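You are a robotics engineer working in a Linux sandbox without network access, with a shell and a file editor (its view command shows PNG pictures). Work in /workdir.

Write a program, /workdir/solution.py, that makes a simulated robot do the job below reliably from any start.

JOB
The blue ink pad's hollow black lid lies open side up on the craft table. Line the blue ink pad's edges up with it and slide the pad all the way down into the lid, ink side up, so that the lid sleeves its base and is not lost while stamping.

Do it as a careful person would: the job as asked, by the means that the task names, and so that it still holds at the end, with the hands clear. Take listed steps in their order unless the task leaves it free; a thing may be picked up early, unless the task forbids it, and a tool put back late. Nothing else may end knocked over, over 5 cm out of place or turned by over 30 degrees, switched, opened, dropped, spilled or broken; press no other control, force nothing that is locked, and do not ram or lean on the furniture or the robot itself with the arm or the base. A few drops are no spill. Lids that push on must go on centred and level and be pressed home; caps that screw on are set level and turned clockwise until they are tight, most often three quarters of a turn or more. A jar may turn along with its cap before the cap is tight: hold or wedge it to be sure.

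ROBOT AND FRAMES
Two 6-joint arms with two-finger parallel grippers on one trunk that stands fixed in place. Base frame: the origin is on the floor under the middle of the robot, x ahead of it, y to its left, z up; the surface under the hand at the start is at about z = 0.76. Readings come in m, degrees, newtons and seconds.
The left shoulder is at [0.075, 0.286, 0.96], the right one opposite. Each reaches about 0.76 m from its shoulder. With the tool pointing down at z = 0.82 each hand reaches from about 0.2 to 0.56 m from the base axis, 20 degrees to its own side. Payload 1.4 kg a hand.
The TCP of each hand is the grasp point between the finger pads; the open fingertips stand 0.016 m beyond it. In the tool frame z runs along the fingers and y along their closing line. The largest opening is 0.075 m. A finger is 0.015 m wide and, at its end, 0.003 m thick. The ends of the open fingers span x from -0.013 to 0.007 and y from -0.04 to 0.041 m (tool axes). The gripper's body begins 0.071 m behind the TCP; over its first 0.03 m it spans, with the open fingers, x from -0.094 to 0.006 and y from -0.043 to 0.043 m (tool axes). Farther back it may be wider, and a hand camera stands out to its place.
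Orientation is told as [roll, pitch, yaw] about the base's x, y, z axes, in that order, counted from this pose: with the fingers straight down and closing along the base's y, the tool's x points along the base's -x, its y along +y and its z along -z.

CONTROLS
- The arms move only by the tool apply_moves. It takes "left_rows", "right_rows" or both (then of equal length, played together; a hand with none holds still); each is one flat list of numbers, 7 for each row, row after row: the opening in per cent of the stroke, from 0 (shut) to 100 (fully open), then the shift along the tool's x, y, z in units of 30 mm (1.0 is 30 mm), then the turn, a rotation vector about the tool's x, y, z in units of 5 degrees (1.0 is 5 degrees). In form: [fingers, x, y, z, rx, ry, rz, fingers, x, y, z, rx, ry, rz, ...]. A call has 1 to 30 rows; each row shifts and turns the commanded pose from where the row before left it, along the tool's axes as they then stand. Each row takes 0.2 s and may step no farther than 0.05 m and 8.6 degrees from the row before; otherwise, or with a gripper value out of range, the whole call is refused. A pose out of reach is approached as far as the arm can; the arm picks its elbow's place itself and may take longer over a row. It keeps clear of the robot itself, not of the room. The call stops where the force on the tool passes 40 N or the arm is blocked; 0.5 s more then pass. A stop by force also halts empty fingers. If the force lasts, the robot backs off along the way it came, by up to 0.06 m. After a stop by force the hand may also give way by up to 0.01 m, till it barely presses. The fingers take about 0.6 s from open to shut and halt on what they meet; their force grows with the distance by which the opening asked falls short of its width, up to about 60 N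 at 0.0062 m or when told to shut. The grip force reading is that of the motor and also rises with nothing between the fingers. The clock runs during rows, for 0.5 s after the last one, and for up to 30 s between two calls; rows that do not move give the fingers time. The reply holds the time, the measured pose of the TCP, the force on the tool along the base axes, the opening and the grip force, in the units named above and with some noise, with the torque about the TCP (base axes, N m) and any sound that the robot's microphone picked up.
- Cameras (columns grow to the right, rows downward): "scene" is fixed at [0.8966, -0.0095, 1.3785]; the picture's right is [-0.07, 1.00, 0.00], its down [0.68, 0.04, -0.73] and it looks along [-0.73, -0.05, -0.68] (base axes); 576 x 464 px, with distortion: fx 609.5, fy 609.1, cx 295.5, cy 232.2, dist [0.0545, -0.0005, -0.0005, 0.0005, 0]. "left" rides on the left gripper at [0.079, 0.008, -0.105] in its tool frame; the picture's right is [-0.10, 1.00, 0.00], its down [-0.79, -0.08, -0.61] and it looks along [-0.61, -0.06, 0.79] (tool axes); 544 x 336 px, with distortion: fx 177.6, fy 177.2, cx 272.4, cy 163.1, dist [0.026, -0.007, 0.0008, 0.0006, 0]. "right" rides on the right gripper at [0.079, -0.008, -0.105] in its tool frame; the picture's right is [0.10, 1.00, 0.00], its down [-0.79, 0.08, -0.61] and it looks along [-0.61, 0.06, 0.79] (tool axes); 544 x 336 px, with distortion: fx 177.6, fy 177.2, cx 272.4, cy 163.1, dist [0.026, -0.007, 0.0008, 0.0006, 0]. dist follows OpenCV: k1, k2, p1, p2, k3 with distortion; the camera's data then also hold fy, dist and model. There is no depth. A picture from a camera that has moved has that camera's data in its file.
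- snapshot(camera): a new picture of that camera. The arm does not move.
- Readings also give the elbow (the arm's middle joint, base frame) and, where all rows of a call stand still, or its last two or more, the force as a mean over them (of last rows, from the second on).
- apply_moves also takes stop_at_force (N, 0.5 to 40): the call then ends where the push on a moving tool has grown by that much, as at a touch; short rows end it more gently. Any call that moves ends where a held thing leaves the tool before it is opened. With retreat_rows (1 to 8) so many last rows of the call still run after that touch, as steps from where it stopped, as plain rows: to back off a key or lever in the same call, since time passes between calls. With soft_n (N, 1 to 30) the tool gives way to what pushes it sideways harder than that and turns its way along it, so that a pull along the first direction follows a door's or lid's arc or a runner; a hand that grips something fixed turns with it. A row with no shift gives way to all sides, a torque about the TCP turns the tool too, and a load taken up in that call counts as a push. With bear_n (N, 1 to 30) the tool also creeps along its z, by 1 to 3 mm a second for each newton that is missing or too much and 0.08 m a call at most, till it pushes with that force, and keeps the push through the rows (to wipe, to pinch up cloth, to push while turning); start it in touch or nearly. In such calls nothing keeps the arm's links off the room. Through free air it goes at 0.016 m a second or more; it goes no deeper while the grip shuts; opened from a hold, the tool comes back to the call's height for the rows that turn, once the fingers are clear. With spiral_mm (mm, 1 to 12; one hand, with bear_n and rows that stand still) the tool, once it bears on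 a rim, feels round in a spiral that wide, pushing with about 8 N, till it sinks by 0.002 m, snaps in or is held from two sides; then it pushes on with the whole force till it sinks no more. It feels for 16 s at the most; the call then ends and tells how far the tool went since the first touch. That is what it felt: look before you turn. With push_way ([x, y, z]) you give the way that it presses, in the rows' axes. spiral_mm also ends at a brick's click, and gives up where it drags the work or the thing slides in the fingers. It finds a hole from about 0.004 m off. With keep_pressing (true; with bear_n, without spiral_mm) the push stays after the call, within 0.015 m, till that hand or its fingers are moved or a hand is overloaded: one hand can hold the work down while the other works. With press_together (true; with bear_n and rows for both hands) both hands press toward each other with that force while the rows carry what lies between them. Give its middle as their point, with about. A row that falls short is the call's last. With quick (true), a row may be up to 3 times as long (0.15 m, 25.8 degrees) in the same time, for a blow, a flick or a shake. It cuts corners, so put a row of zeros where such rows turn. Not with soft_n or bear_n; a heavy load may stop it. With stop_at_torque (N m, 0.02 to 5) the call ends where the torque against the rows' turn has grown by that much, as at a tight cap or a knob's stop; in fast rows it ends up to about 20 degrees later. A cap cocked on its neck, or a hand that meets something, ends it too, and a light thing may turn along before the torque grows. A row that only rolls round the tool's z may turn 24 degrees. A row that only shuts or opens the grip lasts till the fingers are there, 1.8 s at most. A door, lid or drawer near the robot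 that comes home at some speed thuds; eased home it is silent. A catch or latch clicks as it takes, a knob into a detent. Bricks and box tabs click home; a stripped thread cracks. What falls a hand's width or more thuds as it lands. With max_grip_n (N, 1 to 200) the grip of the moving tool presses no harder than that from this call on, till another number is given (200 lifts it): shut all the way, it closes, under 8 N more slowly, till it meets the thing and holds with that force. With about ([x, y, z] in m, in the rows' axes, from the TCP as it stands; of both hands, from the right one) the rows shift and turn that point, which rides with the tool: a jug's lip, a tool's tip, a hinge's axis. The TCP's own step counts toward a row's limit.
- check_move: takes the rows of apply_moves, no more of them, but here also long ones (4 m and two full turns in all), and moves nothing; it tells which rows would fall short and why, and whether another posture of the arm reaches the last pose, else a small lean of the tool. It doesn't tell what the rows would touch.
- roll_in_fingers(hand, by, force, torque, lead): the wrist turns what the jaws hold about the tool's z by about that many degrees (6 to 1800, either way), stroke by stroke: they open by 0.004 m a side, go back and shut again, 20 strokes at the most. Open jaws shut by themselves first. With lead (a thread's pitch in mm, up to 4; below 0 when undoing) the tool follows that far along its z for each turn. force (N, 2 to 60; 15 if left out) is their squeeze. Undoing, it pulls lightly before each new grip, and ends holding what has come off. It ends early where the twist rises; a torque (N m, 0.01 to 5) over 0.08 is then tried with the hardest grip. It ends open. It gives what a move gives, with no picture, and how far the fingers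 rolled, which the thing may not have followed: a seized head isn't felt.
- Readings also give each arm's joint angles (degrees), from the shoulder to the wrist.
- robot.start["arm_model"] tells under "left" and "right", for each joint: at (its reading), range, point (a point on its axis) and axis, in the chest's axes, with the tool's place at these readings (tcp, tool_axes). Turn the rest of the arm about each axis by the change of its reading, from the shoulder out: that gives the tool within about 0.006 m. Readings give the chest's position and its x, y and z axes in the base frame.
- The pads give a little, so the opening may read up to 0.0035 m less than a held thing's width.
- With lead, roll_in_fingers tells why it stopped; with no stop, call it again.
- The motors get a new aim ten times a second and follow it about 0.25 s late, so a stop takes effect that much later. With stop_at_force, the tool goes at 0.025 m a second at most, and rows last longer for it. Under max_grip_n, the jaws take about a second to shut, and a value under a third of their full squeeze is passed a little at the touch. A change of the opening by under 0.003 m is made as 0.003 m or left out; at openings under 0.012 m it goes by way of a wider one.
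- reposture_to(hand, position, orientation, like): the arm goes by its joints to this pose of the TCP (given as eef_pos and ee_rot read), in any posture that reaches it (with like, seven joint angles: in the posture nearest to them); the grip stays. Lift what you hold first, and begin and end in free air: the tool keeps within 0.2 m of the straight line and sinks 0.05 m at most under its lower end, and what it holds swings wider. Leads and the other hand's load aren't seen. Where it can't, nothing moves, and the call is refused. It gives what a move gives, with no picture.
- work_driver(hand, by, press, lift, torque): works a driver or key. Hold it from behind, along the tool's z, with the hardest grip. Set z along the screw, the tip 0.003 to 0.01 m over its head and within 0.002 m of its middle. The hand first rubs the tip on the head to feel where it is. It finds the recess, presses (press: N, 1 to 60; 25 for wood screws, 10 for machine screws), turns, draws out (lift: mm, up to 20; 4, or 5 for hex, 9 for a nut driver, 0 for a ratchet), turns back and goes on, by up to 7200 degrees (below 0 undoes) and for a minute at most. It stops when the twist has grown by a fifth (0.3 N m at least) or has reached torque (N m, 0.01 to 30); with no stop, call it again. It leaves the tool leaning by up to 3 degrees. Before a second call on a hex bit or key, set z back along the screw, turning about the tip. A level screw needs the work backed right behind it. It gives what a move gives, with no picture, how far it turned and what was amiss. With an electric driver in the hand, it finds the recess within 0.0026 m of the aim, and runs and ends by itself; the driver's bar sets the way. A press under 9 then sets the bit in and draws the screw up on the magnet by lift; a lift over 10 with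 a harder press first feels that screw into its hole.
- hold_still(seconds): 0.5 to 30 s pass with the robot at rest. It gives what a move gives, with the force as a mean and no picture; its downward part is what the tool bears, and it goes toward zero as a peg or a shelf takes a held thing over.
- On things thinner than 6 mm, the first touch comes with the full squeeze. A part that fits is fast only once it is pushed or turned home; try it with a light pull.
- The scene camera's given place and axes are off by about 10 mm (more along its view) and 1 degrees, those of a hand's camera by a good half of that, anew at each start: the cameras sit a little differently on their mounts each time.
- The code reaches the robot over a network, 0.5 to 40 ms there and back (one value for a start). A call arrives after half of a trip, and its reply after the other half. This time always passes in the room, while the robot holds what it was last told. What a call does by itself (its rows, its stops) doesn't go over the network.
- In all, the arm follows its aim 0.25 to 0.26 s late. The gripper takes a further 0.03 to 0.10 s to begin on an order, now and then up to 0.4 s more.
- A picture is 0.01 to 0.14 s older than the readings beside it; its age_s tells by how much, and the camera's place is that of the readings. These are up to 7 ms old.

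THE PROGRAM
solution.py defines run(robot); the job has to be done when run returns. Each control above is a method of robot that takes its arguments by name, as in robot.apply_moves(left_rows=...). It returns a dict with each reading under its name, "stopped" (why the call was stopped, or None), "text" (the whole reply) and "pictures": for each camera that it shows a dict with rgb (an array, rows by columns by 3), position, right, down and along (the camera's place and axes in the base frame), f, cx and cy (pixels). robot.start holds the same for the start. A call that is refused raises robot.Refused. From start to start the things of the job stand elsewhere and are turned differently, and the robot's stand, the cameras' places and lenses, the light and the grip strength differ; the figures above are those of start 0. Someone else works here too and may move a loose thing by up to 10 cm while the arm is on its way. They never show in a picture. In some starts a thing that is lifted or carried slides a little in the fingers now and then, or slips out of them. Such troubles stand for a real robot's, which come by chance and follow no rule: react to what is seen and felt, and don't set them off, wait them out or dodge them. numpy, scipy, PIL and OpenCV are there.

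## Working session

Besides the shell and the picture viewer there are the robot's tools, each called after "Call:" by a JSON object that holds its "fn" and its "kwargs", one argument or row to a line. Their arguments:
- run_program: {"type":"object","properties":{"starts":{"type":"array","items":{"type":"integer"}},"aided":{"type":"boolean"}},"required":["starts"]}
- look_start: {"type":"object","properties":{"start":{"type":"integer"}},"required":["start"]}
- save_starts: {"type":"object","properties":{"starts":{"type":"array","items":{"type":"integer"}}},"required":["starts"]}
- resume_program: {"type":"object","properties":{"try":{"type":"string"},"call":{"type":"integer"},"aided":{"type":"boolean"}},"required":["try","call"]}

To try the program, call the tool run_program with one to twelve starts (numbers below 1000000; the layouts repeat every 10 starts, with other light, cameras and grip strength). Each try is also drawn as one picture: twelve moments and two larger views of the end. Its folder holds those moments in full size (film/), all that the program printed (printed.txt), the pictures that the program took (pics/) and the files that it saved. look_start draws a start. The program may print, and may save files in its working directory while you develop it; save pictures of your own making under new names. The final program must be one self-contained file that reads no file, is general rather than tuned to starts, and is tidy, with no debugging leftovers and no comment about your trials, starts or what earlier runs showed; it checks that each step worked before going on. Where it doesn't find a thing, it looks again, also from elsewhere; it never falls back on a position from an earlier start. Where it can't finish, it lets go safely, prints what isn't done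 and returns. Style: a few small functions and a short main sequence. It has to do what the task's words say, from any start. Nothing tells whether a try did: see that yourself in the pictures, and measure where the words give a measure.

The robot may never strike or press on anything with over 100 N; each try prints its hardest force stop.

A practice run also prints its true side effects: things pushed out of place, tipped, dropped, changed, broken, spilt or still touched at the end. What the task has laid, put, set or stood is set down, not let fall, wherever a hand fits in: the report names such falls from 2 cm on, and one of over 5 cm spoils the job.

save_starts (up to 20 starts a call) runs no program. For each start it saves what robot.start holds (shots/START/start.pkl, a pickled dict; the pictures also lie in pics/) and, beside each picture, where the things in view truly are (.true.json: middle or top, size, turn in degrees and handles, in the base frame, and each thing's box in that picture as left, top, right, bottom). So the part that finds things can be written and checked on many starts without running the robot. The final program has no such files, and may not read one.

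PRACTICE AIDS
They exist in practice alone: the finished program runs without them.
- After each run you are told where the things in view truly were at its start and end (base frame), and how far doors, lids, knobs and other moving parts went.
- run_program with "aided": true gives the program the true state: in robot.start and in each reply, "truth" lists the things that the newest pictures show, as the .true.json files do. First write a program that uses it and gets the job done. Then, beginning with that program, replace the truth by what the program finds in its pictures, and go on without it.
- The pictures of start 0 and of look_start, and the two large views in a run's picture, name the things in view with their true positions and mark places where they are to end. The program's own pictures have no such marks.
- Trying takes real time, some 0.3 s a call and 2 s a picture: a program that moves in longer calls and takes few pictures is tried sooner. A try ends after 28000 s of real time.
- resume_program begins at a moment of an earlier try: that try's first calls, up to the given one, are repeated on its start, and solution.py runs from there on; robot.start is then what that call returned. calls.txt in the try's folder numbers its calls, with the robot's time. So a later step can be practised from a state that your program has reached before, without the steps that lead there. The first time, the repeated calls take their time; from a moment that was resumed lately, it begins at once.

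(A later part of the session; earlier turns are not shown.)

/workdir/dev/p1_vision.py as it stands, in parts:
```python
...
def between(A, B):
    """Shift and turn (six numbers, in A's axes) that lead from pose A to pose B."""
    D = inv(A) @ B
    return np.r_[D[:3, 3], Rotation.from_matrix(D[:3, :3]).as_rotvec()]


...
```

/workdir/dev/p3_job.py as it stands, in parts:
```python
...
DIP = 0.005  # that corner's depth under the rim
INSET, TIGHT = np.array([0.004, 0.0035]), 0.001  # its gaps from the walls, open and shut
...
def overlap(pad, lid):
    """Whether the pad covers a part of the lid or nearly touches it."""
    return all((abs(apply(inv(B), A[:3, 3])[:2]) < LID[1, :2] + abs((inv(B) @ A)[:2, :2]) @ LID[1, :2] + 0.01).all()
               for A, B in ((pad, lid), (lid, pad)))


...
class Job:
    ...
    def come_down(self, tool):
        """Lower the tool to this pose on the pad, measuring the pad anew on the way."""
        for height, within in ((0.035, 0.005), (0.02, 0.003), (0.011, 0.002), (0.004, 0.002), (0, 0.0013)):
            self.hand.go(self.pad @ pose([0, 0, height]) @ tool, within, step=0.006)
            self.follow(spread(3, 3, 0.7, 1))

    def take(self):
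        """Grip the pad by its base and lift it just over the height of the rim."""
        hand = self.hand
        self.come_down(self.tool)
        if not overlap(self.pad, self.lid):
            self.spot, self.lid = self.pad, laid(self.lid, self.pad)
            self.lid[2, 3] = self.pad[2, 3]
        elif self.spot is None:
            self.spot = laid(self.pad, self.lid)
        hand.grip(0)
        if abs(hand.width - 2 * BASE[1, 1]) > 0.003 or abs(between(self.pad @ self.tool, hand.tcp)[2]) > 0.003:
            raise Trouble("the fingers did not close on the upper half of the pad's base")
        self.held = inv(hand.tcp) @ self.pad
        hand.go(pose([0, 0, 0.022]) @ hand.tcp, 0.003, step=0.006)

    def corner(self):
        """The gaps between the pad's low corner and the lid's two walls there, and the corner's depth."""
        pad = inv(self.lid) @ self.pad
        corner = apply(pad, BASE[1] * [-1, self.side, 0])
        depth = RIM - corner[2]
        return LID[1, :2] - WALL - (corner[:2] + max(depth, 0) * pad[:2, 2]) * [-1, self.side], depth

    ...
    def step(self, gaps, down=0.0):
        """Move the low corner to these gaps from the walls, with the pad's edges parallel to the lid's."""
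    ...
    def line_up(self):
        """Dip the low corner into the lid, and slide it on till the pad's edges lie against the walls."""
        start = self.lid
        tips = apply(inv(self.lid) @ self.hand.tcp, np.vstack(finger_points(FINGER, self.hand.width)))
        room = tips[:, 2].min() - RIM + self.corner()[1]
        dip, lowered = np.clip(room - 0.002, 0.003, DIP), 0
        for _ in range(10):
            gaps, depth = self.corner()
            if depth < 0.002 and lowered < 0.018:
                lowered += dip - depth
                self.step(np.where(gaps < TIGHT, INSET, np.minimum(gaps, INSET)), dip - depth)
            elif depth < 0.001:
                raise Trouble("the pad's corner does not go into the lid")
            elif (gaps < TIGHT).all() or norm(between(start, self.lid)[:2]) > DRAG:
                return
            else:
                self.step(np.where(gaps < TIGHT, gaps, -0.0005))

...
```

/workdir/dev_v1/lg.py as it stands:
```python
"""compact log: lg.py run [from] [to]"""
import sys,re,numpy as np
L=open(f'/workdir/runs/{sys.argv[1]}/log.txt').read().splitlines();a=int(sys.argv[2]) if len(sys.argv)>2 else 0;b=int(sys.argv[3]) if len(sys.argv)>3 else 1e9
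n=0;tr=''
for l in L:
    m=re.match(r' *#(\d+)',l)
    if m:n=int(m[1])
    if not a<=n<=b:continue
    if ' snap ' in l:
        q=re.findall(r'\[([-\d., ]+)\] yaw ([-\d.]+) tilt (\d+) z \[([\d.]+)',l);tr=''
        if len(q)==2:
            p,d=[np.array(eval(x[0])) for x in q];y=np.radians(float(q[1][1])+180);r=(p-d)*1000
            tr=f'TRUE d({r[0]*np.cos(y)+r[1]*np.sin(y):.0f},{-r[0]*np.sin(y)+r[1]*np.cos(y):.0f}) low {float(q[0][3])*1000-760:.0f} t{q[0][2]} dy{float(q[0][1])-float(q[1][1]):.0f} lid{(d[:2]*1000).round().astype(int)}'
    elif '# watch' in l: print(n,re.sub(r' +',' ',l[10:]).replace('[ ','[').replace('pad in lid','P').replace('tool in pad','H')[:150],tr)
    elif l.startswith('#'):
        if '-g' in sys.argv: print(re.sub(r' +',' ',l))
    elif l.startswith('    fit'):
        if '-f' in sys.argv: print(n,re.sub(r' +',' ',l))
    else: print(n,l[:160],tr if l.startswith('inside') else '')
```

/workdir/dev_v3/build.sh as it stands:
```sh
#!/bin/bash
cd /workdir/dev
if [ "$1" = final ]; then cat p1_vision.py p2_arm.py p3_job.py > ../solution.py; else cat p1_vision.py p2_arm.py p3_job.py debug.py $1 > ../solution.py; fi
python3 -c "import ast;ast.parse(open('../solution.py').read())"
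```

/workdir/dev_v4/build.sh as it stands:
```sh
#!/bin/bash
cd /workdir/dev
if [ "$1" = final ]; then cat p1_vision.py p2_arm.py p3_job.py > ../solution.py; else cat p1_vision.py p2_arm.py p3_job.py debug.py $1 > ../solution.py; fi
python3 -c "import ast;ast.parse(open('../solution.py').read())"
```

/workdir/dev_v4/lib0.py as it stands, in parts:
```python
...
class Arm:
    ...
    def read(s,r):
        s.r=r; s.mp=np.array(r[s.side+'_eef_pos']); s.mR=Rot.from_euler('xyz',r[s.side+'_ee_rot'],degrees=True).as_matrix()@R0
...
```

```bash
cd /workdir && python3 dev/lg.py 022_start57 15 38 -g -f | cut -c1-220; echo; python3 dev/lg.py 021_start57 -d | cut -c1-230
```

```text
#15 t 21.9 go left [ 0.4112 -0.0478 0.8035] x2 err [1.3 0.4 1.2] [0.1 0. 0.1] F [6.1, -5.3, 0.9] w 0.075 elbow 60.1
16  fit pad_edges r4 n 214 share 1.00 moved [-1.2 0.1 -0.2] [ 0.1 -0. -0.1]
16  fit pad_edges r10 n 214 share 1.00 moved [-1.2 0.1 -0.2] [ 0.1 -0. -0.1]
16  fit pad_edges r20 n 214 share 1.00 moved [-1.2 0.1 -0.2] [ 0.1 -0. -0.1]
#20 t 25.1 go left [ 0.4107 -0.0486 0.7942] x4 err [-0.2 0.2 0.1] [ 0.2 -0.1 0.1] F [-6.5, 4.4, 0.8] w 0.075 elbow 60.8
21  fit pad_edges r4 n 214 share 1.00 moved [-0.3 0.4 0.2] [ 0.1 -0. -0. ]
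21  fit pad_edges r10 n 214 share 1.00 moved [-0.3 0.4 0.2] [ 0.1 -0. -0. ]
21  fit pad_edges r20 n 214 share 1.00 moved [-0.3 0.4 0.2] [ 0.1 -0. -0. ]
#22 t 26.1 go left [ 0.4105 -0.0485 0.7874] x1 err [-0.7 0.9 -0.5] [-0.2 0.1 0.1] F [-4.5, 3.0, 0.9] w 0.075 elbow 60.6
23  fit pad_edges r4 n 210 share 0.98 moved [ 0.3 -0.4 -0.2] [-0.1 0.1 0.1]
23  fit pad_edges r10 n 210 share 0.98 moved [ 0.3 -0.4 -0.2] [-0.1 0.1 0.1]
23  fit pad_edges r20 n 210 share 0.98 moved [ 0.3 -0.4 -0.2] [-0.1 0.1 0.1]
#30 t 31.4 go left [ 0.4112 -0.0485 0.7832] x7 err [0.3 1. 1.8] [-0.8 0. 0.1] F [2.8, -2.2, 0.9] w 0.075 elbow 59.7
31  fit pad_edges r4 n 210 share 0.98 moved [-0.8 0.2 0.3] [-0.1 -0. -0.1]
31  fit pad_edges r10 n 210 share 0.98 moved [-0.8 0.2 0.3] [-0.1 -0. -0.1]
31  fit pad_edges r20 n 210 share 0.98 moved [-0.8 0.2 0.3] [-0.1 -0. -0.1]
31 grip 0 0.0672 35.7 
#36 t 36.8 go left [ 0.4099 -0.0484 0.8033] x4 err [0.3 0.6 0.4] [-0.6 0. 0.1] F [-0.3, 1.4, -1.7] w 0.0672 elbow 56.6
#37 t 40.7 go left [0.4458 0.0686 0.8112] x1 err [ 1.2 2.8 -0.6] [-0.7 0.3 0.4] F [-0.9, -0.4, -1.0] w 0.0672 elbow 91.6
38  fit pad_edges r4 n 180 share 0.94 moved [-0.7 1. 0.3] [-0.1 0.1 0. ]
38  fit pad_edges r10 n 180 share 0.94 moved [-0.7 1. 0.3] [-0.1 0.1 0. ]
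38  fit pad_edges r20 n 180 share 0.94 moved [-0.7 1. 0.3] [-0.1 0.1 0. ]
38  fit lid_edges r4 n 101 share 0.70 moved [2.6 0.9 5.7] [-0.8 1.7 -1.7]
38  fit lid_edges r10 n 143 share 0.83 moved [ 5. -4.8 0.9] [ 0.2 -0.4 0.6]
38  fit lid_edges r20 n 143 share 0.83 moved [ 5. -4.8 0.9] [ 0.2 -0.4 0.6]
38 True gaps [-1.2 -91.6] depth -16.4 lean 0 P [-3.1 92.1 32.8] [-6.1 -2.6 -1. ] H [-0.6 -0.2 -18.5] [-1. -0.1 0.1] TRUE d(-3,91) low 25 t7 dy-1 lid[530  49]

3 choose True left [414.9 -53.2 758.9] [-1.  -0.1 45.7] [534.9  40.6 759.1] [-1.1 -0.4 75.6] [  0.   0. -21.] [0. 0. 0.] 
7 choose True left [412.  -49.1 761.6] [-1.1 -2.6 46.8] [530.1  47.  767.3] [-1.8 -2.3 76.6] [  0.   0. -21.] [0. 0. 0.] 
22 grip 0 0.0675 36.0 
28 True gaps [1.1 -87.9] depth -14.1 lean 0 P [-0.8 88.7 31.7] [-7.9 -2.8 -0.9] H [-0.7 -0.1 -16.1] [-0. -0.1 -0.4] TRUE d(-1,89) low 25 t8 dy-1 lid[530  49]
31 True gaps [7.3 -39.5] depth -14.1 lean 0 P [6.3 41.3 31.4] [-6.8 -3.2 0.4] H [-0.6 -0. -16.2] [0. -0.1 -0.4] TRUE d(6,42) low 25 t7 dy1 lid[530  49]
33 True gaps [3.2 -14.1] depth -10.6 lean 0 P [1.9 15.6 28. ] [-6.7 -3.2 -0. ] H [-1. 0.1 -16.1] [0.1 -0.1 -0.3] TRUE d(2,16) low 21 t7 dy0 lid[530  49]
35 True gaps [3.7 2.9] depth -8.3 lean 0 P [2.4 -1.3 25.8] [-6.6 -3.5 0.1] H [-0.9 -0.3 -15.7] [0.1 -0.1 -0.4] TRUE d(2,-1) low 18 t7 dy0 lid[530  49]
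37 True gaps [4.9 3.6] depth -3.9 lean 0 P [3.6 -2.1 21.4] [-6.2 -3.7 0. ] H [-1.1 0.3 -16. ] [0.1 -0.2 -0.4] TRUE d(4,-2) low 14 t7 dy0 lid[530  49]
37 room 2.7 
39 True gaps [5.3 3.6] depth 1.0 lean 0 P [3.8 -2.5 16.3] [-6. -3.7 -0.3] H [-0.7 -0.1 -16.1] [0.1 -0.2 -0.4] TRUE d(4,-2) low 9 t7 dy0 lid[530  49]
#39 draw [4. 3.5] 6.9 dq [ 0. 0.8 0. -0.3 -0.3 -0.1 -0.4] elbow 52.5 F [-6.9, 4.2, 1.5]
41 True gaps [5. 4.8] depth 2.0 lean 0 P [3.6 -3.8 15.5] [-6.2 -3.7 -0.3] H [-0.6 0.1 -16. ] [0.1 -0.1 -0.4] TRUE d(4,-3) low 8 t7 dy0 lid[530  49]
#41 draw [4. 3.5] 2.0 dq [ 0. 0.1 0. 0. -0.4 0. 0.1] elbow 52.5 F [-2.1, 0.8, 0.7]
43 True gaps [2.5 3. ] depth 4.5 lean 0 P [1.4 -2. 12.7] [-5.4 -3.9 -0.1] H [-0.9 -0. -16.1] [0.2 -0.2 -0.3] TRUE d(0,-1) low 5 t6 dy1 lid[529  50]
#43 draw [-0.5 -0.5] 0.0 dq [0.6 0.2 0. 0. 0.6 0.1 0.8] elbow 52.5 F [4.1, -2.1, 0.5]
45 True gaps [2.4 3. ] depth 4.7 lean 0 P [1.3 -2.1 12.4] [-5.1 -4. -0.1] H [-1. -0.3 -16. ] [0.2 -0.1 -0.4] TRUE d(0,-1) low 5 t6 dy1 lid[528  50]
#45 draw [-0.5 -0.5] 0.0 dq [ 0.1 0. 0. 0.1 0.2 -0.1 0.2] elbow 52.6 F [-0.7, 2.3, -0.4]
47 True gaps [1.7 2.6] depth 4.0 lean 0 P [0.5 -1.8 12.9] [-4.4 -4.1 -0.3] H [-0.7 -0.1 -16.5] [0.2 -0.2 -0.3] TRUE d(0,-1) low 6 t6 dy0 lid[524  48]
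#47 draw [-0.5 -0.5] 0.0 dq [ 0.4 0.1 0. -0.3 0.9 0.1 0.1] elbow 52.3 F [-8.9, 6.7, 1.2]
47 grip 100 0.075 0.1 
51 choose False left [526.8  45.3 769.1] [-6.6 -7.2 76.4] [525.8  42.4 761.2] [-0.4 -2.  77.3] [ -0.1   1.3 -22.1] [ 6.1 -5.7 89.8] 
53 inside False [-0.1 -5.4  5.8] [-8.3 -0.3 -0.6] t 55.0 TRUE d(0,-4) low 1 t8 dy-1 lid[517  50]
53 choose False left [524.4  42.5 769.3] [-9.1 -7.3 76.2] [519.4  43.7 763.3] [-2.4 -1.5 77. ] [ -0.1   1.  -22.1] [ 5.6 -5.  89.8] 
55 inside False [-0.1 -5.5  5.9] [-8.5 -0.5 -0.5] t 56.2 TRUE d(0,-4) low 1 t8 dy-1 lid[517  50]
55 push [-0.97  0.23 -0.04] 10 
55 grip 0 0.0 30.0 
79 pushed 
79 grip 100 0.0744 0.0 
81 choose False left [506.3  47.  765.4] [-2.  -1.8 76.4] [520.2  44.9 763.6] [-2.4 -1.3 77.3] [ -0.2   4.1 -21.8] [ 12.2 -11.3  89.4] 
83 inside True [ 0.6 -0.6  1.7] [-0.9 -0.  -0.1] t 81.7 TRUE d(0,-1) low 1 t0 dy0 lid[504  53]
85 The pad is seated in its lid. 
```

```bash
cd /workdir && rm -rf dev_v5 && cp -r dev dev_v5 && python3 - <<'E'
p='dev/p3_job.py';s=open(p).read()
old="""        hand = self.hand
        self.come_down(self.tool)
        if not overlap(self.pad, self.lid):
            self.spot, self.lid"""
new="""        hand = self.hand
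        for _ in range(3):
            self.come_down(self.tool)
            if abs(between(self.pad @ self.tool, hand.tcp)[2]) < 0.0015:
                break
        if not overlap(self.pad, self.lid):
            self.spot, self.lid"""
assert old in s; s=s.replace(old,new)
old="""        dip, lowered = np.clip(room - 0.002, 0.003, DIP), 0
        for _ in range(10):
            gaps, depth = self.corner()
            if depth < 0.002 and lowered < 0.018:
                lowered += dip - depth
"""
new="""        dip, lowered = np.clip(room - 0.002, 0.003, DIP), 0
        for _ in range(12):
            gaps, depth = self.corner()
            if not 0.002 < depth < max(room - 0.001, dip + 0.0015) and lowered < 0.018:
                lowered += abs(dip - depth)
"""
assert old in s; s=s.replace(old,new)
open(p,'w').write(s)
E
dev/build.sh
```

```text
(no output)
```

Call:
{"fn": "run_program", "kwargs": {
  "starts": [57,51,33,109],
  "aided": true
}}

```text
start 57: the program ran to its end; ended at 64 s after 63 calls; force stops 0; side effects: none; picture: runs/023_start57/film.png
truly, at the start (base frame, m): ink pad middle [0.41, -0.042, 0.767], turned -135.0 degrees; ink pad lid middle [0.53, 0.049, 0.765], turned -105.0 degrees; fine paint brush middle [0.492, -0.317, 0.763], turned -41.0 degrees; thin paint brush middle [0.5, -0.337, 0.764], turned -38.0 degrees; medium paint brush middle [0.52, -0.33, 0.765], turned -45.0 degrees; thick paint brush middle [0.494, -0.357, 0.766], turned -30.0 degrees; practice card middle [0.601, -0.191, 0.76], turned -131.0 degrees; narrow brush towel middle [0.523, -0.342, 0.76], its own corners [[0.468, -0.234, 0.76], [0.413, -0.291, 0.76], [0.578, -0.45, 0.762], [0.633, -0.392, 0.761]], 100% lying open; bottom-edge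 tape strip middle [0.36, -0.459, 0.764], turned -121.0 degrees
truly, at the end (base frame, m): ink pad middle [0.525, 0.047, 0.768], turned -106.0 degrees; ink pad lid middle [0.526, 0.048, 0.765], turned -105.0 degrees; bottom-edge tape strip middle [0.36, -0.459, 0.764], turned -121.0 degrees; white wax crayon middle [0.418, -0.482, 0.768], turned 48.0 degrees; large craft mat middle [0.41, -0.499, 0.761], turned -133.0 degrees; watercolour card middle [0.419, -0.496, 0.764], turned -121.0 degrees; crimson paint pan middle [0.24, -0.57, 0.766], turned -146.0 degrees; small craft mat middle [0.421, -0.497, 0.762], turned -121.0 degrees; left-edge tape strip middle [0.449, -0.45, 0.764], turned 149.0 degrees; mixing flap middle [0.174, -0.558, 0.771], turned to 180.0 degrees (shut 0.0, open 180.0); right-edge tape strip middle [0.392, -0.543, 0.764], turned 149.0 degrees; dark violet paint pan middle [0.223, -0.582, 0.766], turned -146.0 degrees; teal paint pan middle [0.259, -0.6, 0.766], turned -146.0 degrees; orange pan of yellow paint middle [0.207, -0.592, 0.766], turned -146.0 degrees; ochre paint pan middle [0.242, -0.611, 0.766], turned -146.0 degrees; pink paint pan middle [0.189, -0.605, 0.766], turned -146.0 degrees
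truly, parts that move: mixing flap turns from 0 (shut) to 180 (open) degrees: 180 at the start, 180 to 180 on the way, 180 at the end
The pad is seated in its lid.

start 51: the program ran to its end; ended at 63 s after 65 calls; force stops 0; side effects: none; picture: runs/023_start51/film.png
truly, at the start (base frame, m): ink pad middle [0.445, -0.148, 0.767], turned -135.0 degrees; ink pad lid middle [0.566, -0.057, 0.765], turned -105.0 degrees; fine paint brush middle [0.527, -0.423, 0.763], turned -41.0 degrees; thin paint brush middle [0.535, -0.443, 0.764], turned -38.0 degrees; practice card middle [0.636, -0.297, 0.76], turned -131.0 degrees; medium paint brush middle [0.555, -0.436, 0.765], turned -45.0 degrees; thick paint brush middle [0.529, -0.463, 0.766], turned -30.0 degrees; narrow brush towel middle [0.558, -0.448, 0.76], its own corners [[0.503, -0.34, 0.76], [0.448, -0.397, 0.76], [0.613, -0.556, 0.762], [0.668, -0.498, 0.761]], 100% lying open; bottom-edge tape strip middle [0.396, -0.565, 0.764], turned -121.0 degrees; left-edge tape strip middle [0.484, -0.556, 0.764], turned 149.0 degrees; flat greeting card middle [0.721, -0.184, 0.76], turned -138.0 degrees; white wax crayon middle [0.453, -0.588, 0.768], turned 48.0 degrees
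truly, at the end (base frame, m): ink pad middle [0.564, -0.058, 0.768], turned -106.0 degrees; ink pad lid middle [0.564, -0.058, 0.765], turned -105.0 degrees; bottom-edge tape strip middle [0.396, -0.565, 0.764], turned -121.0 degrees; fine paint brush middle [0.527, -0.423, 0.763], turned -41.0 degrees; white wax crayon middle [0.453, -0.588, 0.768], turned 48.0 degrees; left-edge tape strip middle [0.484, -0.556, 0.764], turned 149.0 degrees; thin paint brush middle [0.535, -0.443, 0.764], turned -38.0 degrees; thick paint brush middle [0.529, -0.463, 0.766], turned -30.0 degrees; large craft mat middle [0.446, -0.605, 0.761], turned -133.0 degrees; mixing flap middle [0.21, -0.664, 0.771], turned to 180.0 degrees (shut 0.0, open 180.0); watercolour card middle [0.455, -0.602, 0.764], turned -121.0 degrees; small craft mat middle [0.456, -0.603, 0.762], turned -121.0 degrees; crimson paint pan middle [0.276, -0.676, 0.766], turned -146.0 degrees; medium paint brush middle [0.555, -0.436, 0.765], turned -45.0 degrees; narrow brush towel middle [0.558, -0.448, 0.76], its own corners [[0.503, -0.34, 0.76], [0.448, -0.397, 0.76], [0.613, -0.556, 0.762], [0.668, -0.498, 0.761]], 100% lying open; dark violet paint pan middle [0.258, -0.688, 0.766], turned -146.0 degrees
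truly, parts that move: mixing flap turns from 0 (shut) to 180 (open) degrees: 180 at the start, 180 to 180 on the way, 180 at the end
The pad is seated in its lid.

start 33: the program ran to its end; ended at 60 s after 56 calls; force stops 0; side effects: none; picture: runs/023_start33/film.png
truly, at the start (base frame, m): ink pad middle [0.41, -0.042, 0.767], turned -135.0 degrees; ink pad lid middle [0.53, 0.05, 0.765], turned -105.0 degrees; fine paint brush middle [0.492, -0.317, 0.763], turned -41.0 degrees; thin paint brush middle [0.5, -0.337, 0.764], turned -38.0 degrees; medium paint brush middle [0.52, -0.33, 0.765], turned -45.0 degrees; thick paint brush middle [0.494, -0.357, 0.766], turned -30.0 degrees; practice card middle [0.601, -0.191, 0.76], turned -131.0 degrees; narrow brush towel middle [0.523, -0.342, 0.76], its own corners [[0.468, -0.234, 0.76], [0.413, -0.291, 0.76], [0.578, -0.45, 0.762], [0.633, -0.392, 0.761]], 100% lying open
truly, at the end (base frame, m): ink pad middle [0.529, 0.048, 0.768], turned -105.0 degrees; ink pad lid middle [0.529, 0.049, 0.765], turned -105.0 degrees; bottom-edge tape strip middle [0.36, -0.459, 0.764], turned -121.0 degrees; white wax crayon middle [0.418, -0.482, 0.768], turned 48.0 degrees; large craft mat middle [0.41, -0.499, 0.761], turned -133.0 degrees; crimson paint pan middle [0.24, -0.57, 0.766], turned -146.0 degrees; watercolour card middle [0.419, -0.496, 0.764], turned -121.0 degrees; small craft mat middle [0.421, -0.497, 0.762], turned -121.0 degrees; left-edge tape strip middle [0.449, -0.45, 0.764], turned 149.0 degrees; mixing flap middle [0.175, -0.558, 0.771], turned to 180.0 degrees (shut 0.0, open 180.0); right-edge tape strip middle [0.392, -0.543, 0.764], turned 149.0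 degrees; dark violet paint pan middle [0.223, -0.582, 0.766], turned -146.0 degrees; teal paint pan middle [0.259, -0.6, 0.766], turned -146.0 degrees; orange pan of yellow paint middle [0.207, -0.592, 0.766], turned -146.0 degrees; ochre paint pan middle [0.242, -0.611, 0.766], turned -146.0 degrees; pink paint pan middle [0.189, -0.605, 0.766], turned -146.0 degrees
truly, parts that move: mixing flap turns from 0 (shut) to 180 (open) degrees: 180 at the start, 180 to 180 on the way, 180 at the end
The pad is seated in its lid.

start 109: the program ran to its end; ended at 74 s after 73 calls; force stops 0; side effects: none; picture: runs/023_start109/film.png
truly, at the start (base frame, m): ink pad middle [0.516, 0.064, 0.767], turned -135.0 degrees; ink pad lid middle [0.636, 0.156, 0.765], turned -105.0 degrees; bottom-edge tape strip middle [0.466, -0.353, 0.764], turned -121.0 degrees; fine paint brush middle [0.598, -0.211, 0.763], turned -41.0 degrees; thin paint brush middle [0.606, -0.231, 0.764], turned -38.0 degrees; mixing flap middle [0.281, -0.452, 0.771], turned to 180.0 degrees (shut 0.0, open 180.0)
truly, at the end (base frame, m): ink pad middle [0.631, 0.158, 0.768], turned -103.0 degrees; ink pad lid middle [0.631, 0.158, 0.765], turned -103.0 degrees; mixing flap middle [0.281, -0.452, 0.771], turned to 180.0 degrees (shut 0.0, open 180.0); dark violet paint pan middle [0.329, -0.476, 0.766], turned -146.0 degrees; crimson paint pan middle [0.346, -0.464, 0.766], turned -146.0 degrees; orange pan of yellow paint middle [0.313, -0.486, 0.766], turned -146.0 degrees; pink paint pan middle [0.295, -0.499, 0.766], turned -146.0 degrees; dark indigo paint pan middle [0.281, -0.508, 0.766], turned -146.0 degrees; watercolour tin middle [0.317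, -0.505, 0.766], turned -146.0 degrees; brown paint pan middle [0.268, -0.517, 0.766], turned -146.0 degrees; ochre paint pan middle [0.349, -0.505, 0.766], turned -146.0 degrees; teal paint pan middle [0.365, -0.494, 0.766], turned -146.0 degrees; blue paint pan middle [0.334, -0.515, 0.766], turned -146.0 degrees; olive pan of lemon paint middle [0.319, -0.525, 0.766], turned -146.0 degrees; red paint pan middle [0.305, -0.534, 0.766], turned -146.0 degrees; dark green paint pan middle [0.289, -0.545, 0.766], turned -146.0 degrees
truly, parts that move: mixing flap turns from 0 (shut) to 180 (open) degrees: 180 at the start, 180 to 180 on the way, 180 at the end
The pad is seated in its lid.
```

```bash
cd /workdir && for s in 57 51 33 109; do echo == $s; python3 dev/lg.py 023_start$s -d | sed -n '/room/,$p' | cut -c1-200; done
```

```text
== 57
41 room 6.3 
43 True gaps [5.3 5.8] depth 0.8 lean 0 P [4. -4.3 16.7] [-6.5 -3.6 0. ] H [-1.4 0.1 -19.4] [0.1 -0.1 -0.3] TRUE d(4,-4) low 9 t8 dy0 lid[530  49]
#43 draw [4. 3.5] 8.8 dq [ 0.1 0.2 0. 1. -1.5 0. 0. ] elbow 54.9 F [0.2, 1.0, 1.1]
45 True gaps [5.3 2.7] depth 5.9 lean 0 P [4.4 -1.8 11.5] [-6. -3.7 0.1] H [-1.4 0.1 -19.4] [0.1 -0.1 -0.3] TRUE d(3,-1) low 4 t7 dy0 lid[530  50]
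#45 draw [4. 3.5] 3.5 dq [ 0.1 0. 0. 1.1 -0.8 0. -0.2] elbow 56.0 F [-1.1, 1.2, 1.9]
47 True gaps [5.3 2.7] depth 6.0 lean 0 P [4.4 -1.8 11.5] [-6.1 -3.8 0. ] H [-1.3 0.1 -19.5] [0.2 -0.1 -0.3] TRUE d(3,-1) low 3 t7 dy0 lid[530  50]
#47 draw [4. 2.7] -1.6 dq [0.1 0. 0. 0. 0. 0. 0. ] elbow 56.0 F [3.6, -1.2, 1.5]
49 True gaps [5.3 2.6] depth 5.9 lean 0 P [4.4 -1.8 11.7] [-5.9 -3.9 -0. ] H [-1.4 0.1 -19.5] [0.2 0. -0.4] TRUE d(3,-1) low 4 t7 dy0 lid[530  50]
#49 draw [4. 2.7] -1.6 dq [ 0. 0. 0. 0. 0. 0. -0.1] elbow 56.0 F [-5.1, 3.0, 0.1]
51 True gaps [3.9 2.4] depth 5.6 lean 0 P [2.7 -1.9 11.9] [-5.9 -3.9 -0.4] H [-1.5 0.1 -19.4] [0.2 -0. -0.3] TRUE d(2,-1) low 4 t7 dy0 lid[529  49]
#51 draw [4. 2.6] -1.5 dq [ 0.2 0. 0. -0.1 0.1 0. 0. ] elbow 55.9 F [-4.7, 2.4, -0.9]
53 True gaps [0.3 2. ] depth 4.2 lean 0 P [-1. -1.4 13.1] [-5.3 -4.1 -0.5] H [-1.4 -0.1 -19.2] [0.2 -0. -0.3] TRUE d(-1,-1) low 5 t7 dy0 lid[526  48]
#53 draw [-0.5 -0.5] 0.0 dq [ 0.7 0.2 0. -0.8 1.2 0.1 0.4] elbow 55.1 F [-6.0, 3.3, 1.2]
55 True gaps [0.4 -0. ] depth 5.1 lean 0 P [-0.6 0.9 11.9] [-4.8 -4.1 -0.1] H [-1.4 0. -19.6] [0.2 -0.1 -0.3] TRUE d(-1,2) low 4 t6 dy0 lid[526  48]
#55 draw [ 0.3 -0.5] 0.0 dq [0. 0. 0. 0.3 0.4 0. 0.5] elbow 55.4 F [-4.6, 2.6, -0.7]
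55 grip 100 0.075 0.1 
59 choose False left [530.1  42.6 763.9] [-1.2 -1.3 76.4] [528.6  42.8 761.4] [-1.  -2.3 76.7] [  0.3   4.3 -21.7] [ 11.5 -12.8  89.5] 
61 inside True [-0.9 -0.5  1.4] [-0.8 -0.6  0. ] t 59.1 TRUE d(-1,1) low 1 t0 dy-1 lid[526  48]
63 The pad is seated in its lid. 
== 51
43 room 7.2 
45 True gaps [5.4 5.2] depth 1.2 lean 0 P [4.2 -3.6 16.6] [-6.4 -3.9 0.2] H [4.8 0.4 -21.8] [0.2 -20. 0.1] TRUE d(4,-2) low 9 t8 dy0 lid[566 -57]
#45 draw [3.8 3. ] 9.7 dq [-0.1 0.4 0. 0.7 -1.7 -0.1 0. ] elbow 54.1 F [0.3, 1.3, 2.0]
47 True gaps [4.8 4. ] depth 6.9 lean 0 P [3.9 -3.3 11.2] [-6.4 -4.3 -0.1] H [4.7 0.1 -22.3] [0.2 -20. 0.1] TRUE d(4,-2) low 3 t8 dy0 lid[566 -57]
#47 draw [4. 3.5] 3.8 dq [ 0. -0.1 0. 1.5 -1.7 0. 0.3] elbow 55.6 F [5.8, 2.1, 1.5]
49 True gaps [4.8 4.1] depth 6.9 lean 0 P [3.9 -3.3 11.3] [-6.4 -4.4 -0. ] H [4.7 0.2 -22.2] [0.1 -20.1 0.1] TRUE d(3,-2) low 3 t8 dy0 lid[566 -56]
#49 draw [4. 3.5] -1.9 dq [ 0. -0.1 0. 0.1 -0.2 -0.1 0. ] elbow 55.7 F [5.5, 2.5, 0.5]
51 True gaps [4.8 4.1] depth 7.0 lean 0 P [3.9 -3.4 11.2] [-6.3 -4.4 -0.1] H [4.7 0.2 -22.2] [0.1 -20.1 0.1] TRUE d(3,-2) low 3 t8 dy0 lid[566 -56]
#51 draw [4. 3.5] -1.9 dq [0. 0. 0. 0. 0. 0.1 0.1] elbow 55.7 F [5.9, 2.5, 0.8]
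53 True gaps [4.7 4. ] depth 7.1 lean 0 P [3.8 -3.3 11.3] [-6.5 -4.5 -0.1] H [4.9 0.2 -22.2] [0.1 -20. 0.1] TRUE d(4,-2) low 3 t8 dy0 lid[566 -57]
#53 draw [4. 3.5] -2.0 dq [-0.1 -0.2 0. 0.5 -0.3 0. 0. ] elbow 56.2 F [5.6, 3.3, 0.7]
55 True gaps [-0.1 0.2] depth 5.4 lean 0 P [-1. 0.9 11.3] [-5.1 -3.5 0.2] H [4.6 0.2 -21.7] [0. -20.1 0.1] TRUE d(-1,2) low 4 t6 dy0 lid[564 -57]
#55 draw [-0.5 -0.5] 0.0 dq [-0.1 -0.4 0. 0.3 1.7 -0.2 0. ] elbow 56.5 F [-2.1, -1.7, -0.4]
55 grip 100 0.075 0.1 
59 choose False right [567.  -53.5 766. ] [-1.  -1.6 73.9] [566.3 -53.4 763.8] [-1.3 -1.6 74.4] [ -0.1   6.8 -21.6] [ 19.9 -19.6  88.4] 
62 inside True [-0.5 -0.2  1.5] [-0.8 -0.1 -0.6] t 57.8 TRUE d(0,0) low 1 t0 dy-1 lid[564 -58]
65 The pad is seated in its lid. 
== 33
40 room 6.7 
42 True gaps [4.3 5.9] depth 2.9 lean 0 P [3.1 -4.8 14.8] [-6.9 -3.6 -0.1] H [1.1 -0.5 -20.4] [0.1 -0.2 0. ] TRUE d(2,-5) low 7 t8 dy0 lid[530  50]
#42 draw [4. 3.4] 9.7 dq [ 0.1 0.8 0. 0.4 -1.7 0. -0.3] elbow 55.1 F [0.6, -0.5, 0.9]
44 True gaps [4.8 1.6] depth 5.6 lean 0 P [3.7 -1. 11.8] [-6.1 -3.7 -0.3] H [1.2 -0.2 -20.1] [0.1 -0.2 0.1] TRUE d(2,-0) low 4 t7 dy0 lid[530  50]
#44 draw [-0.5 -0.5] 0.0 dq [ 0.2 0.1 0. 0.3 0.4 -0.1 0.1] elbow 55.4 F [0.0, 0.7, 1.1]
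46 True gaps [4.4 0.3] depth 5.1 lean 0 P [3.6 1. 12.3] [-5.6 -4.1 0.3] H [1.1 -0.4 -20.4] [0.1 -0.1 0. ] TRUE d(4,2) low 5 t7 dy0 lid[530  49]
#46 draw [-0.5 -0.5] 0.0 dq [ 0.3 0. 0. -0.2 0.8 0.3 0.4] elbow 55.2 F [5.9, -0.7, -0.1]
48 True gaps [0.4 0.2] depth 3.1 lean 0 P [-0.6 1.2 14.5] [-5.7 -4.1 0.2] H [0.8 -0.5 -20.2] [0.1 -0.1 0.1] TRUE d(-2,3) low 7 t7 dy0 lid[530  49]
#48 draw [-0.5 0.3] 0.0 dq [ 0.6 0. 0. -0.4 0.4 0.1 0.5] elbow 54.8 F [6.0, -1.6, 2.6]
48 grip 100 0.075 0.1 
52 choose False left [527.5  40.6 764.8] [-1.4 -0.2 72.5] [527.2  41.  762.3] [-1.  -1.  72.7] [  0.3   4.2 -21.7] [ 11.2 -12.6  89.5] 
54 inside True [-0.9  0.1  1.1] [-0.1 -0.1 -0. ] t 55.8 TRUE d(-1,-0) low 1 t0 dy0 lid[529  49]
56 The pad is seated in its lid. 
== 109
48 room 5.3 
50 True gaps [2.9 1.4] depth 2.2 lean 0 P [1.3 -0.6 21. ] [16.1 -3.6 0.3] H [0.2 0.1 -19.1] [-0. 0.2 -0.1] TRUE d(-1,2) low 9 t16 dy0 lid[636 156]
#50 draw [2.8 3.5] 9.0 dq [ 0.1 0.2 0. 1.4 -1.1 0.1 0.4] elbow 40.0 F [-7.0, 1.9, -0.1]
52 True gaps [2.3 0.2] depth 5.6 lean 0 P [1. -0.9 17.5] [16. -3.7 0.2] H [0.5 0.3 -19. ] [-0. 0.3 -0.1] TRUE d(-1,2) low 5 t16 dy0 lid[636 156]
#52 draw [-0.5 -0.5] 0.0 dq [-0.2 0.2 0. 0.5 -0.6 -0.1 -0.1] elbow 40.5 F [-5.0, 0.1, 0.6]
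54 True gaps [2.1 5.8] depth -0.3 lean 0 P [0.4 3.2 23.5] [16.2 -3.6 0.3] H [0.5 0.3 -19.1] [0. 0.2 -0.1] TRUE d(1,-2) low 11 t16 dy0 lid[636 156]
#54 draw [2.3 3.5] -2.3 dq [-0.1 1.7 0. -4.7 2.8 0.1 0.2] elbow 35.8 F [-14.2, 3.5, -0.6]
56 True gaps [0.4 2.9] depth 7.9 lean 0 P [-0.7 2.4 15. ] [15.6 -3.7 0.2] H [0.7 0.1 -19.3] [-0. 0.2 -0.1] TRUE d(1,-1) low 2 t15 dy0 lid[635 156]
#56 draw [2.1 3.5] 3.6 dq [ 0. 0.2 0. 1.2 -1. 0. 0. ] elbow 37.0 F [5.0, -2.8, -0.3]
58 True gaps [0.6 2.8] depth 6.8 lean 0 P [-0.6 2.1 16. ] [15.3 -3.8 0.4] H [0.6 0.3 -19.4] [-0. 0.3 -0. ] TRUE d(1,0) low 3 t15 dy0 lid[634 157]
#58 draw [4. 2.9] -4.6 dq [ 0.1 -0.1 0. -0.2 0.6 0. 0.2] elbow 36.8 F [11.5, -3.7, -1.3]
60 True gaps [0.9 2.8] depth 3.5 lean 0 P [-0.6 1.4 19. ] [14.7 -3.8 0.4] H [0.8 0.2 -19.4] [-0.1 0.2 -0.1] TRUE d(2,0) low 6 t15 dy0 lid[632 157]
#60 draw [ 0.6 -0.5] 0.0 dq [ 0. 0.1 0. -0.8 1.3 0. 0.1] elbow 36.0 F [10.7, -2.3, -1.0]
62 True gaps [0.5 0. ] depth 2.5 lean 0 P [-0.8 -2. 19.5] [13.7 -3.9 -0.1] H [0.9 0.3 -19.5] [-0.1 0.2 -0.1] TRUE d(1,3) low 7 t14 dy-1 lid[631 158]
#62 draw [ 0.9 -0.5] 0.0 dq [-0.1 0.1 0. -0.5 1.4 0. 0.4] elbow 35.5 F [7.1, -2.6, -0.9]
62 grip 100 0.0751 0.0 
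68 choose False left [636.1 151.7 766.2] [-1.3 -0.7 75.6] [634.7 153.2 763.6] [-2.1 -0.3 75.1] [ -0.3   6.9 -21.6] [ 20.4 -19.3  88.2] 
71 inside True [ 0.  -0.7  1.4] [-0.8 -0.1  0.4] t 68.9 TRUE d(0,0) low 1 t0 dy0 lid[631 158]
73 The pad is seated in its lid. 
```

```bash
cd /workdir && python3 - <<'E'
p='dev/p3_job.py';s=open(p).read()
old="""            if not 0.002 < depth < max(room - 0.001, dip + 0.0015) and lowered < 0.018:
                lowered += abs(dip - depth)
                self.step(np.where(gaps < TIGHT, INSET, np.minimum(gaps, INSET)), dip - depth)
"""
new="""            if depth < 0.002 and lowered < 0.018:
                down = (dip - depth) * (0.6 if lowered else 1)  # a joint that lags catches up by itself
                lowered += down
                self.step(np.where(gaps < TIGHT, INSET, np.minimum(gaps, INSET)), down)
"""
assert old in s; s=s.replace(old,new)
open(p,'w').write(s)
E
dev/build.sh
```

```text
(no output)
```

Call:
{"fn": "run_program", "kwargs": {
  "starts": [57,51,109,42,35,20],
  "aided": true
}}

```text
start 57: the program ran to its end; ended at 60 s after 55 calls; force stops 0; side effects: none; picture: runs/024_start57/film.png
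truly, at the start (base frame, m): ink pad middle [0.41, -0.042, 0.767], turned -135.0 degrees; ink pad lid middle [0.53, 0.049, 0.765], turned -105.0 degrees; fine paint brush middle [0.492, -0.317, 0.763], turned -41.0 degrees; thin paint brush middle [0.5, -0.337, 0.764], turned -38.0 degrees; medium paint brush middle [0.52, -0.33, 0.765], turned -45.0 degrees; thick paint brush middle [0.494, -0.357, 0.766], turned -30.0 degrees; practice card middle [0.601, -0.191, 0.76], turned -131.0 degrees; narrow brush towel middle [0.523, -0.342, 0.76], its own corners [[0.468, -0.234, 0.76], [0.413, -0.291, 0.76], [0.578, -0.45, 0.762], [0.633, -0.392, 0.761]], 100% lying open; bottom-edge tape strip middle [0.36, -0.459, 0.764], turned -121.0 degrees
truly, at the end (base frame, m): ink pad middle [0.53, 0.047, 0.768], turned -105.0 degrees; ink pad lid middle [0.53, 0.048, 0.765], turned -105.0 degrees; bottom-edge tape strip middle [0.36, -0.459, 0.764], turned -121.0 degrees; white wax crayon middle [0.418, -0.482, 0.768], turned 48.0 degrees; large craft mat middle [0.41, -0.499, 0.761], turned -133.0 degrees; watercolour card middle [0.419, -0.496, 0.764], turned -121.0 degrees; crimson paint pan middle [0.24, -0.57, 0.766], turned -146.0 degrees; small craft mat middle [0.421, -0.497, 0.762], turned -121.0 degrees; left-edge tape strip middle [0.449, -0.45, 0.764], turned 149.0 degrees; mixing flap middle [0.174, -0.558, 0.771], turned to 180.0 degrees (shut 0.0, open 180.0); right-edge tape strip middle [0.392, -0.543, 0.764], turned 149.0 degrees; dark violet paint pan middle [0.223, -0.582, 0.766], turned -146.0 degrees; teal paint pan middle [0.259, -0.6, 0.766], turned -146.0 degrees; orange pan of yellow paint middle [0.207, -0.592, 0.766], turned -146.0 degrees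; ochre paint pan middle [0.242, -0.611, 0.766], turned -146.0 degrees; pink paint pan middle [0.189, -0.605, 0.766], turned -146.0 degrees
truly, parts that move: mixing flap turns from 0 (shut) to 180 (open) degrees: 180 at the start, 180 to 180 on the way, 180 at the end
The pad is seated in its lid.

start 51: the program ran to its end; ended at 59 s after 59 calls; force stops 0; side effects: none; picture: runs/024_start51/film.png
truly, at the start (base frame, m): ink pad middle [0.445, -0.148, 0.767], turned -135.0 degrees; ink pad lid middle [0.566, -0.057, 0.765], turned -105.0 degrees; fine paint brush middle [0.527, -0.423, 0.763], turned -41.0 degrees; thin paint brush middle [0.535, -0.443, 0.764], turned -38.0 degrees; practice card middle [0.636, -0.297, 0.76], turned -131.0 degrees; medium paint brush middle [0.555, -0.436, 0.765], turned -45.0 degrees; thick paint brush middle [0.529, -0.463, 0.766], turned -30.0 degrees; narrow brush towel middle [0.558, -0.448, 0.76], its own corners [[0.503, -0.34, 0.76], [0.448, -0.397, 0.76], [0.613, -0.556, 0.762], [0.668, -0.498, 0.761]], 100% lying open; bottom-edge tape strip middle [0.396, -0.565, 0.764], turned -121.0 degrees; left-edge tape strip middle [0.484, -0.556, 0.764], turned 149.0 degrees; flat greeting card middle [0.721, -0.184, 0.76], turned -138.0 degrees; white wax crayon middle [0.453, -0.588, 0.768], turned 48.0 degrees
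truly, at the end (base frame, m): ink pad middle [0.562, -0.058, 0.768], turned -106.0 degrees; ink pad lid middle [0.562, -0.058, 0.765], turned -105.0 degrees; bottom-edge tape strip middle [0.396, -0.565, 0.764], turned -121.0 degrees; fine paint brush middle [0.527, -0.423, 0.763], turned -41.0 degrees; white wax crayon middle [0.453, -0.588, 0.768], turned 48.0 degrees; left-edge tape strip middle [0.484, -0.556, 0.764], turned 149.0 degrees; thin paint brush middle [0.535, -0.443, 0.764], turned -38.0 degrees; thick paint brush middle [0.529, -0.463, 0.766], turned -30.0 degrees; large craft mat middle [0.446, -0.605, 0.761], turned -133.0 degrees; watercolour card middle [0.455, -0.602, 0.764], turned -121.0 degrees; mixing flap middle [0.21, -0.664, 0.771], turned to 180.0 degrees (shut 0.0, open 180.0); small craft mat middle [0.456, -0.603, 0.762], turned -121.0 degrees; crimson paint pan middle [0.276, -0.676, 0.766], turned -146.0 degrees; medium paint brush middle [0.555, -0.436, 0.765], turned -45.0 degrees; narrow brush towel middle [0.558, -0.448, 0.76], its own corners [[0.503, -0.34, 0.76], [0.448, -0.397, 0.76], [0.613, -0.556, 0.762], [0.668, -0.498, 0.761]], 100% lying open; dark violet paint pan middle [0.258, -0.688, 0.766], turned -146.0 degrees
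truly, parts that move: mixing flap turns from 0 (shut) to 180 (open) degrees: 180 at the start, 180 to 180 on the way, 180 at the end
The pad is seated in its lid.

start 109: the program ran to its end; ended at 69 s after 67 calls; force stops 0; side effects: none; picture: runs/024_start109/film.png
truly, at the start (base frame, m): ink pad middle [0.516, 0.064, 0.767], turned -135.0 degrees; ink pad lid middle [0.636, 0.156, 0.765], turned -105.0 degrees; bottom-edge tape strip middle [0.466, -0.353, 0.764], turned -121.0 degrees; fine paint brush middle [0.598, -0.211, 0.763], turned -41.0 degrees; thin paint brush middle [0.606, -0.231, 0.764], turned -38.0 degrees; mixing flap middle [0.281, -0.452, 0.771], turned to 180.0 degrees (shut 0.0, open 180.0)
truly, at the end (base frame, m): ink pad middle [0.632, 0.162, 0.768], turned -103.0 degrees; ink pad lid middle [0.632, 0.161, 0.765], turned -103.0 degrees; mixing flap middle [0.281, -0.452, 0.771], turned to 180.0 degrees (shut 0.0, open 180.0); dark violet paint pan middle [0.329, -0.476, 0.766], turned -146.0 degrees; crimson paint pan middle [0.346, -0.464, 0.766], turned -146.0 degrees; orange pan of yellow paint middle [0.313, -0.486, 0.766], turned -146.0 degrees; pink paint pan middle [0.295, -0.499, 0.766], turned -146.0 degrees; dark indigo paint pan middle [0.281, -0.508, 0.766], turned -146.0 degrees; watercolour tin middle [0.317, -0.505, 0.766], turned -146.0 degrees; brown paint pan middle [0.268, -0.517, 0.766], turned -146.0 degrees; ochre paint pan middle [0.349, -0.505, 0.766], turned -146.0 degrees; teal paint pan middle [0.365, -0.494, 0.766], turned -146.0 degrees; blue paint pan middle [0.334, -0.515, 0.766], turned -146.0 degrees; olive pan of lemon paint middle [0.319, -0.525, 0.766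], turned -146.0 degrees; red paint pan middle [0.305, -0.534, 0.766], turned -146.0 degrees; dark green paint pan middle [0.289, -0.545, 0.766], turned -146.0 degrees
truly, parts that move: mixing flap turns from 0 (shut) to 180 (open) degrees: 180 at the start, 180 to 180 on the way, 180 at the end
The pad is seated in its lid.

start 42: the program ran to its end; ended at 68 s after 65 calls; force stops 0; side effects: none; picture: runs/024_start42/film.png
truly, at the start (base frame, m): ink pad middle [0.41, 0.028, 0.767], turned -135.0 degrees; ink pad lid middle [0.53, 0.12, 0.765], turned -105.0 degrees; fine paint brush middle [0.492, -0.246, 0.763], turned -41.0 degrees; thin paint brush middle [0.5, -0.266, 0.764], turned -38.0 degrees; medium paint brush middle [0.52, -0.259, 0.765], turned -45.0 degrees; thick paint brush middle [0.494, -0.286, 0.766], turned -30.0 degrees; narrow brush towel middle [0.523, -0.271, 0.76], its own corners [[0.468, -0.163, 0.76], [0.413, -0.22, 0.76], [0.578, -0.379, 0.762], [0.633, -0.322, 0.761]], 100% lying open; bottom-edge tape strip middle [0.36, -0.388, 0.764], turned -121.0 degrees; practice card middle [0.601, -0.12, 0.76], turned -131.0 degrees; left-edge tape strip middle [0.449, -0.379, 0.764], turned 149.0 degrees; white wax crayon middle [0.418, -0.411, 0.768], turned 48.0 degrees
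truly, at the end (base frame, m): ink pad middle [0.526, 0.117, 0.768], turned -106.0 degrees; ink pad lid middle [0.527, 0.117, 0.765], turned -106.0 degrees; bottom-edge tape strip middle [0.36, -0.388, 0.764], turned -121.0 degrees; crimson paint pan middle [0.24, -0.499, 0.766], turned -146.0 degrees; dark violet paint pan middle [0.223, -0.511, 0.766], turned -146.0 degrees; mixing flap middle [0.175, -0.487, 0.771], turned to 180.0 degrees (shut 0.0, open 180.0); teal paint pan middle [0.259, -0.529, 0.766], turned -146.0 degrees; white wax crayon middle [0.418, -0.411, 0.768], turned 48.0 degrees; right-edge tape strip middle [0.392, -0.472, 0.764], turned 149.0 degrees; orange pan of yellow paint middle [0.207, -0.522, 0.766], turned -146.0 degrees; large craft mat middle [0.41, -0.428, 0.761], turned -133.0 degrees; ochre paint pan middle [0.242, -0.54, 0.766], turned -146.0 degrees; watercolour card middle [0.419, -0.425, 0.764], turned -121.0 degrees; small craft mat middle [0.421, -0.427, 0.762], turned -121.0 degrees; blue paint pan middle [0.228, -0.55, 0.766], turned -146.0 degrees; watercolour tin middle [0.211, -0.54, 0.766], turned -146.0 degrees
truly, parts that move: mixing flap turns from 0 (shut) to 180 (open) degrees: 180 at the start, 180 to 180 on the way, 180 at the end; watercolour tin lid turns from 0 (shut) to 180 (open) degrees: 180 at the start, 180 to 180 on the way, 180 at the end
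Starting over: the pad is not where it was.
The pad is seated in its lid.

start 35: the program ran to its end; ended at 62 s after 61 calls; force stops 0; side effects: none; picture: runs/024_start35/film.png
truly, at the start (base frame, m): ink pad middle [0.375, -0.007, 0.767], turned -135.0 degrees; ink pad lid middle [0.495, 0.085, 0.765], turned -105.0 degrees; fine paint brush middle [0.457, -0.282, 0.763], turned -41.0 degrees; thin paint brush middle [0.465, -0.302, 0.764], turned -38.0 degrees; medium paint brush middle [0.484, -0.295, 0.765], turned -45.0 degrees; thick paint brush middle [0.458, -0.321, 0.766], turned -30.0 degrees; practice card middle [0.566, -0.156, 0.76], turned -131.0 degrees; narrow brush towel middle [0.488, -0.306, 0.76], its own corners [[0.433, -0.198, 0.76], [0.378, -0.256, 0.76], [0.543, -0.414, 0.762], [0.598, -0.357, 0.761]], 100% lying open; bottom-edge tape strip middle [0.325, -0.424, 0.764], turned -121.0 degrees; left-edge tape strip middle [0.414, -0.415, 0.764], turned 149.0 degrees; white wax crayon middle [0.382, -0.446, 0.768], turned 48.0 degrees; flat greeting card middle [0.651, -0.042, 0.76], turned -138.0 degrees; watercolour card middle [0.384, -0.46, 0.764], turned -121.0 degrees; small craft mat middle [0.385, -0.462, 0.762], turned -121.0 degrees; large craft mat middle [0.375, -0.464, 0.761], turned -133.0 degrees; sketching pencil middle [0.643, -0.318, 0.763], turned -53.0 degrees
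truly, at the end (base frame, m): ink pad middle [0.491, 0.083, 0.768], turned -105.0 degrees; ink pad lid middle [0.492, 0.084, 0.765], turned -105.0 degrees; bottom-edge tape strip middle [0.325, -0.424, 0.764], turned -121.0 degrees; white wax crayon middle [0.382, -0.446, 0.768], turned 48.0 degrees; large craft mat middle [0.375, -0.464, 0.761], turned -133.0 degrees; watercolour card middle [0.384, -0.46, 0.764], turned -121.0 degrees; small craft mat middle [0.385, -0.462, 0.762], turned -121.0 degrees; right-edge tape strip middle [0.357, -0.508, 0.764], turned 149.0 degrees; left-edge tape strip middle [0.414, -0.415, 0.764], turned 149.0 degrees; crimson paint pan middle [0.205, -0.535, 0.766], turned -146.0 degrees; teal paint pan middle [0.223, -0.564, 0.766], turned -146.0 degrees; ochre paint pan middle [0.207, -0.575, 0.766], turned -146.0 degrees; top-edge tape strip middle [0.443, -0.496, 0.764], turned -121.0 degrees; thick paint brush middle [0.458, -0.321, 0.766], turned -30.0 degrees; watercolour tin middle [0.175, -0.576, 0.766], turned -146.0 degrees; thin paint brush middle [0.465, -0.302, 0.764], turned -38.0 degrees
The pad is seated in its lid.

start 20: the program ran to its end; ended at 71 s after 64 calls; force stops 0; side effects: none; picture: runs/024_start20/film.png
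truly, at the start (base frame, m): ink pad middle [0.41, -0.113, 0.767], turned -135.0 degrees; ink pad lid middle [0.53, -0.021, 0.765], turned -105.0 degrees; fine paint brush middle [0.492, -0.388, 0.763], turned -41.0 degrees; thin paint brush middle [0.5, -0.408, 0.764], turned -38.0 degrees; medium paint brush middle [0.52, -0.401, 0.765], turned -45.0 degrees; thick paint brush middle [0.494, -0.427, 0.766], turned -30.0 degrees; narrow brush towel middle [0.523, -0.412, 0.76], its own corners [[0.468, -0.304, 0.76], [0.413, -0.362, 0.76], [0.578, -0.52, 0.762], [0.633, -0.463, 0.761]], 100% lying open; practice card middle [0.601, -0.262, 0.76], turned -131.0 degrees; bottom-edge tape strip middle [0.36, -0.53, 0.764], turned -121.0 degrees
truly, at the end (base frame, m): ink pad middle [0.526, -0.024, 0.768], turned -105.0 degrees; ink pad lid middle [0.527, -0.024, 0.765], turned -105.0 degrees; bottom-edge tape strip middle [0.36, -0.53, 0.764], turned -121.0 degrees; white wax crayon middle [0.418, -0.552, 0.768], turned 48.0 degrees; left-edge tape strip middle [0.449, -0.521, 0.764], turned 149.0 degrees; fine paint brush middle [0.492, -0.388, 0.763], turned -41.0 degrees; large craft mat middle [0.41, -0.57, 0.761], turned -133.0 degrees; watercolour card middle [0.419, -0.566, 0.764], turned -121.0 degrees; small craft mat middle [0.421, -0.568, 0.762], turned -121.0 degrees; thick paint brush middle [0.494, -0.427, 0.766], turned -30.0 degrees; thin paint brush middle [0.5, -0.408, 0.764], turned -38.0 degrees; crimson paint pan middle [0.24, -0.641, 0.766], turned -146.0 degrees; medium paint brush middle [0.52, -0.401, 0.765], turned -45.0 degrees; right-edge tape strip middle [0.392, -0.614, 0.764], turned 149.0 degrees; mixing flap middle [0.174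, -0.629, 0.771], turned to 180.0 degrees (shut 0.0, open 180.0); narrow brush towel middle [0.523, -0.412, 0.76], its own corners [[0.468, -0.304, 0.76], [0.413, -0.362, 0.76], [0.578, -0.52, 0.762], [0.633, -0.463, 0.761]], 100% lying open
truly, parts that move: mixing flap turns from 0 (shut) to 180 (open) degrees: 180 at the start, 180 to 180 on the way, 180 at the end
Starting over: the pad is not where it was.
The pad is seated in its lid.
```

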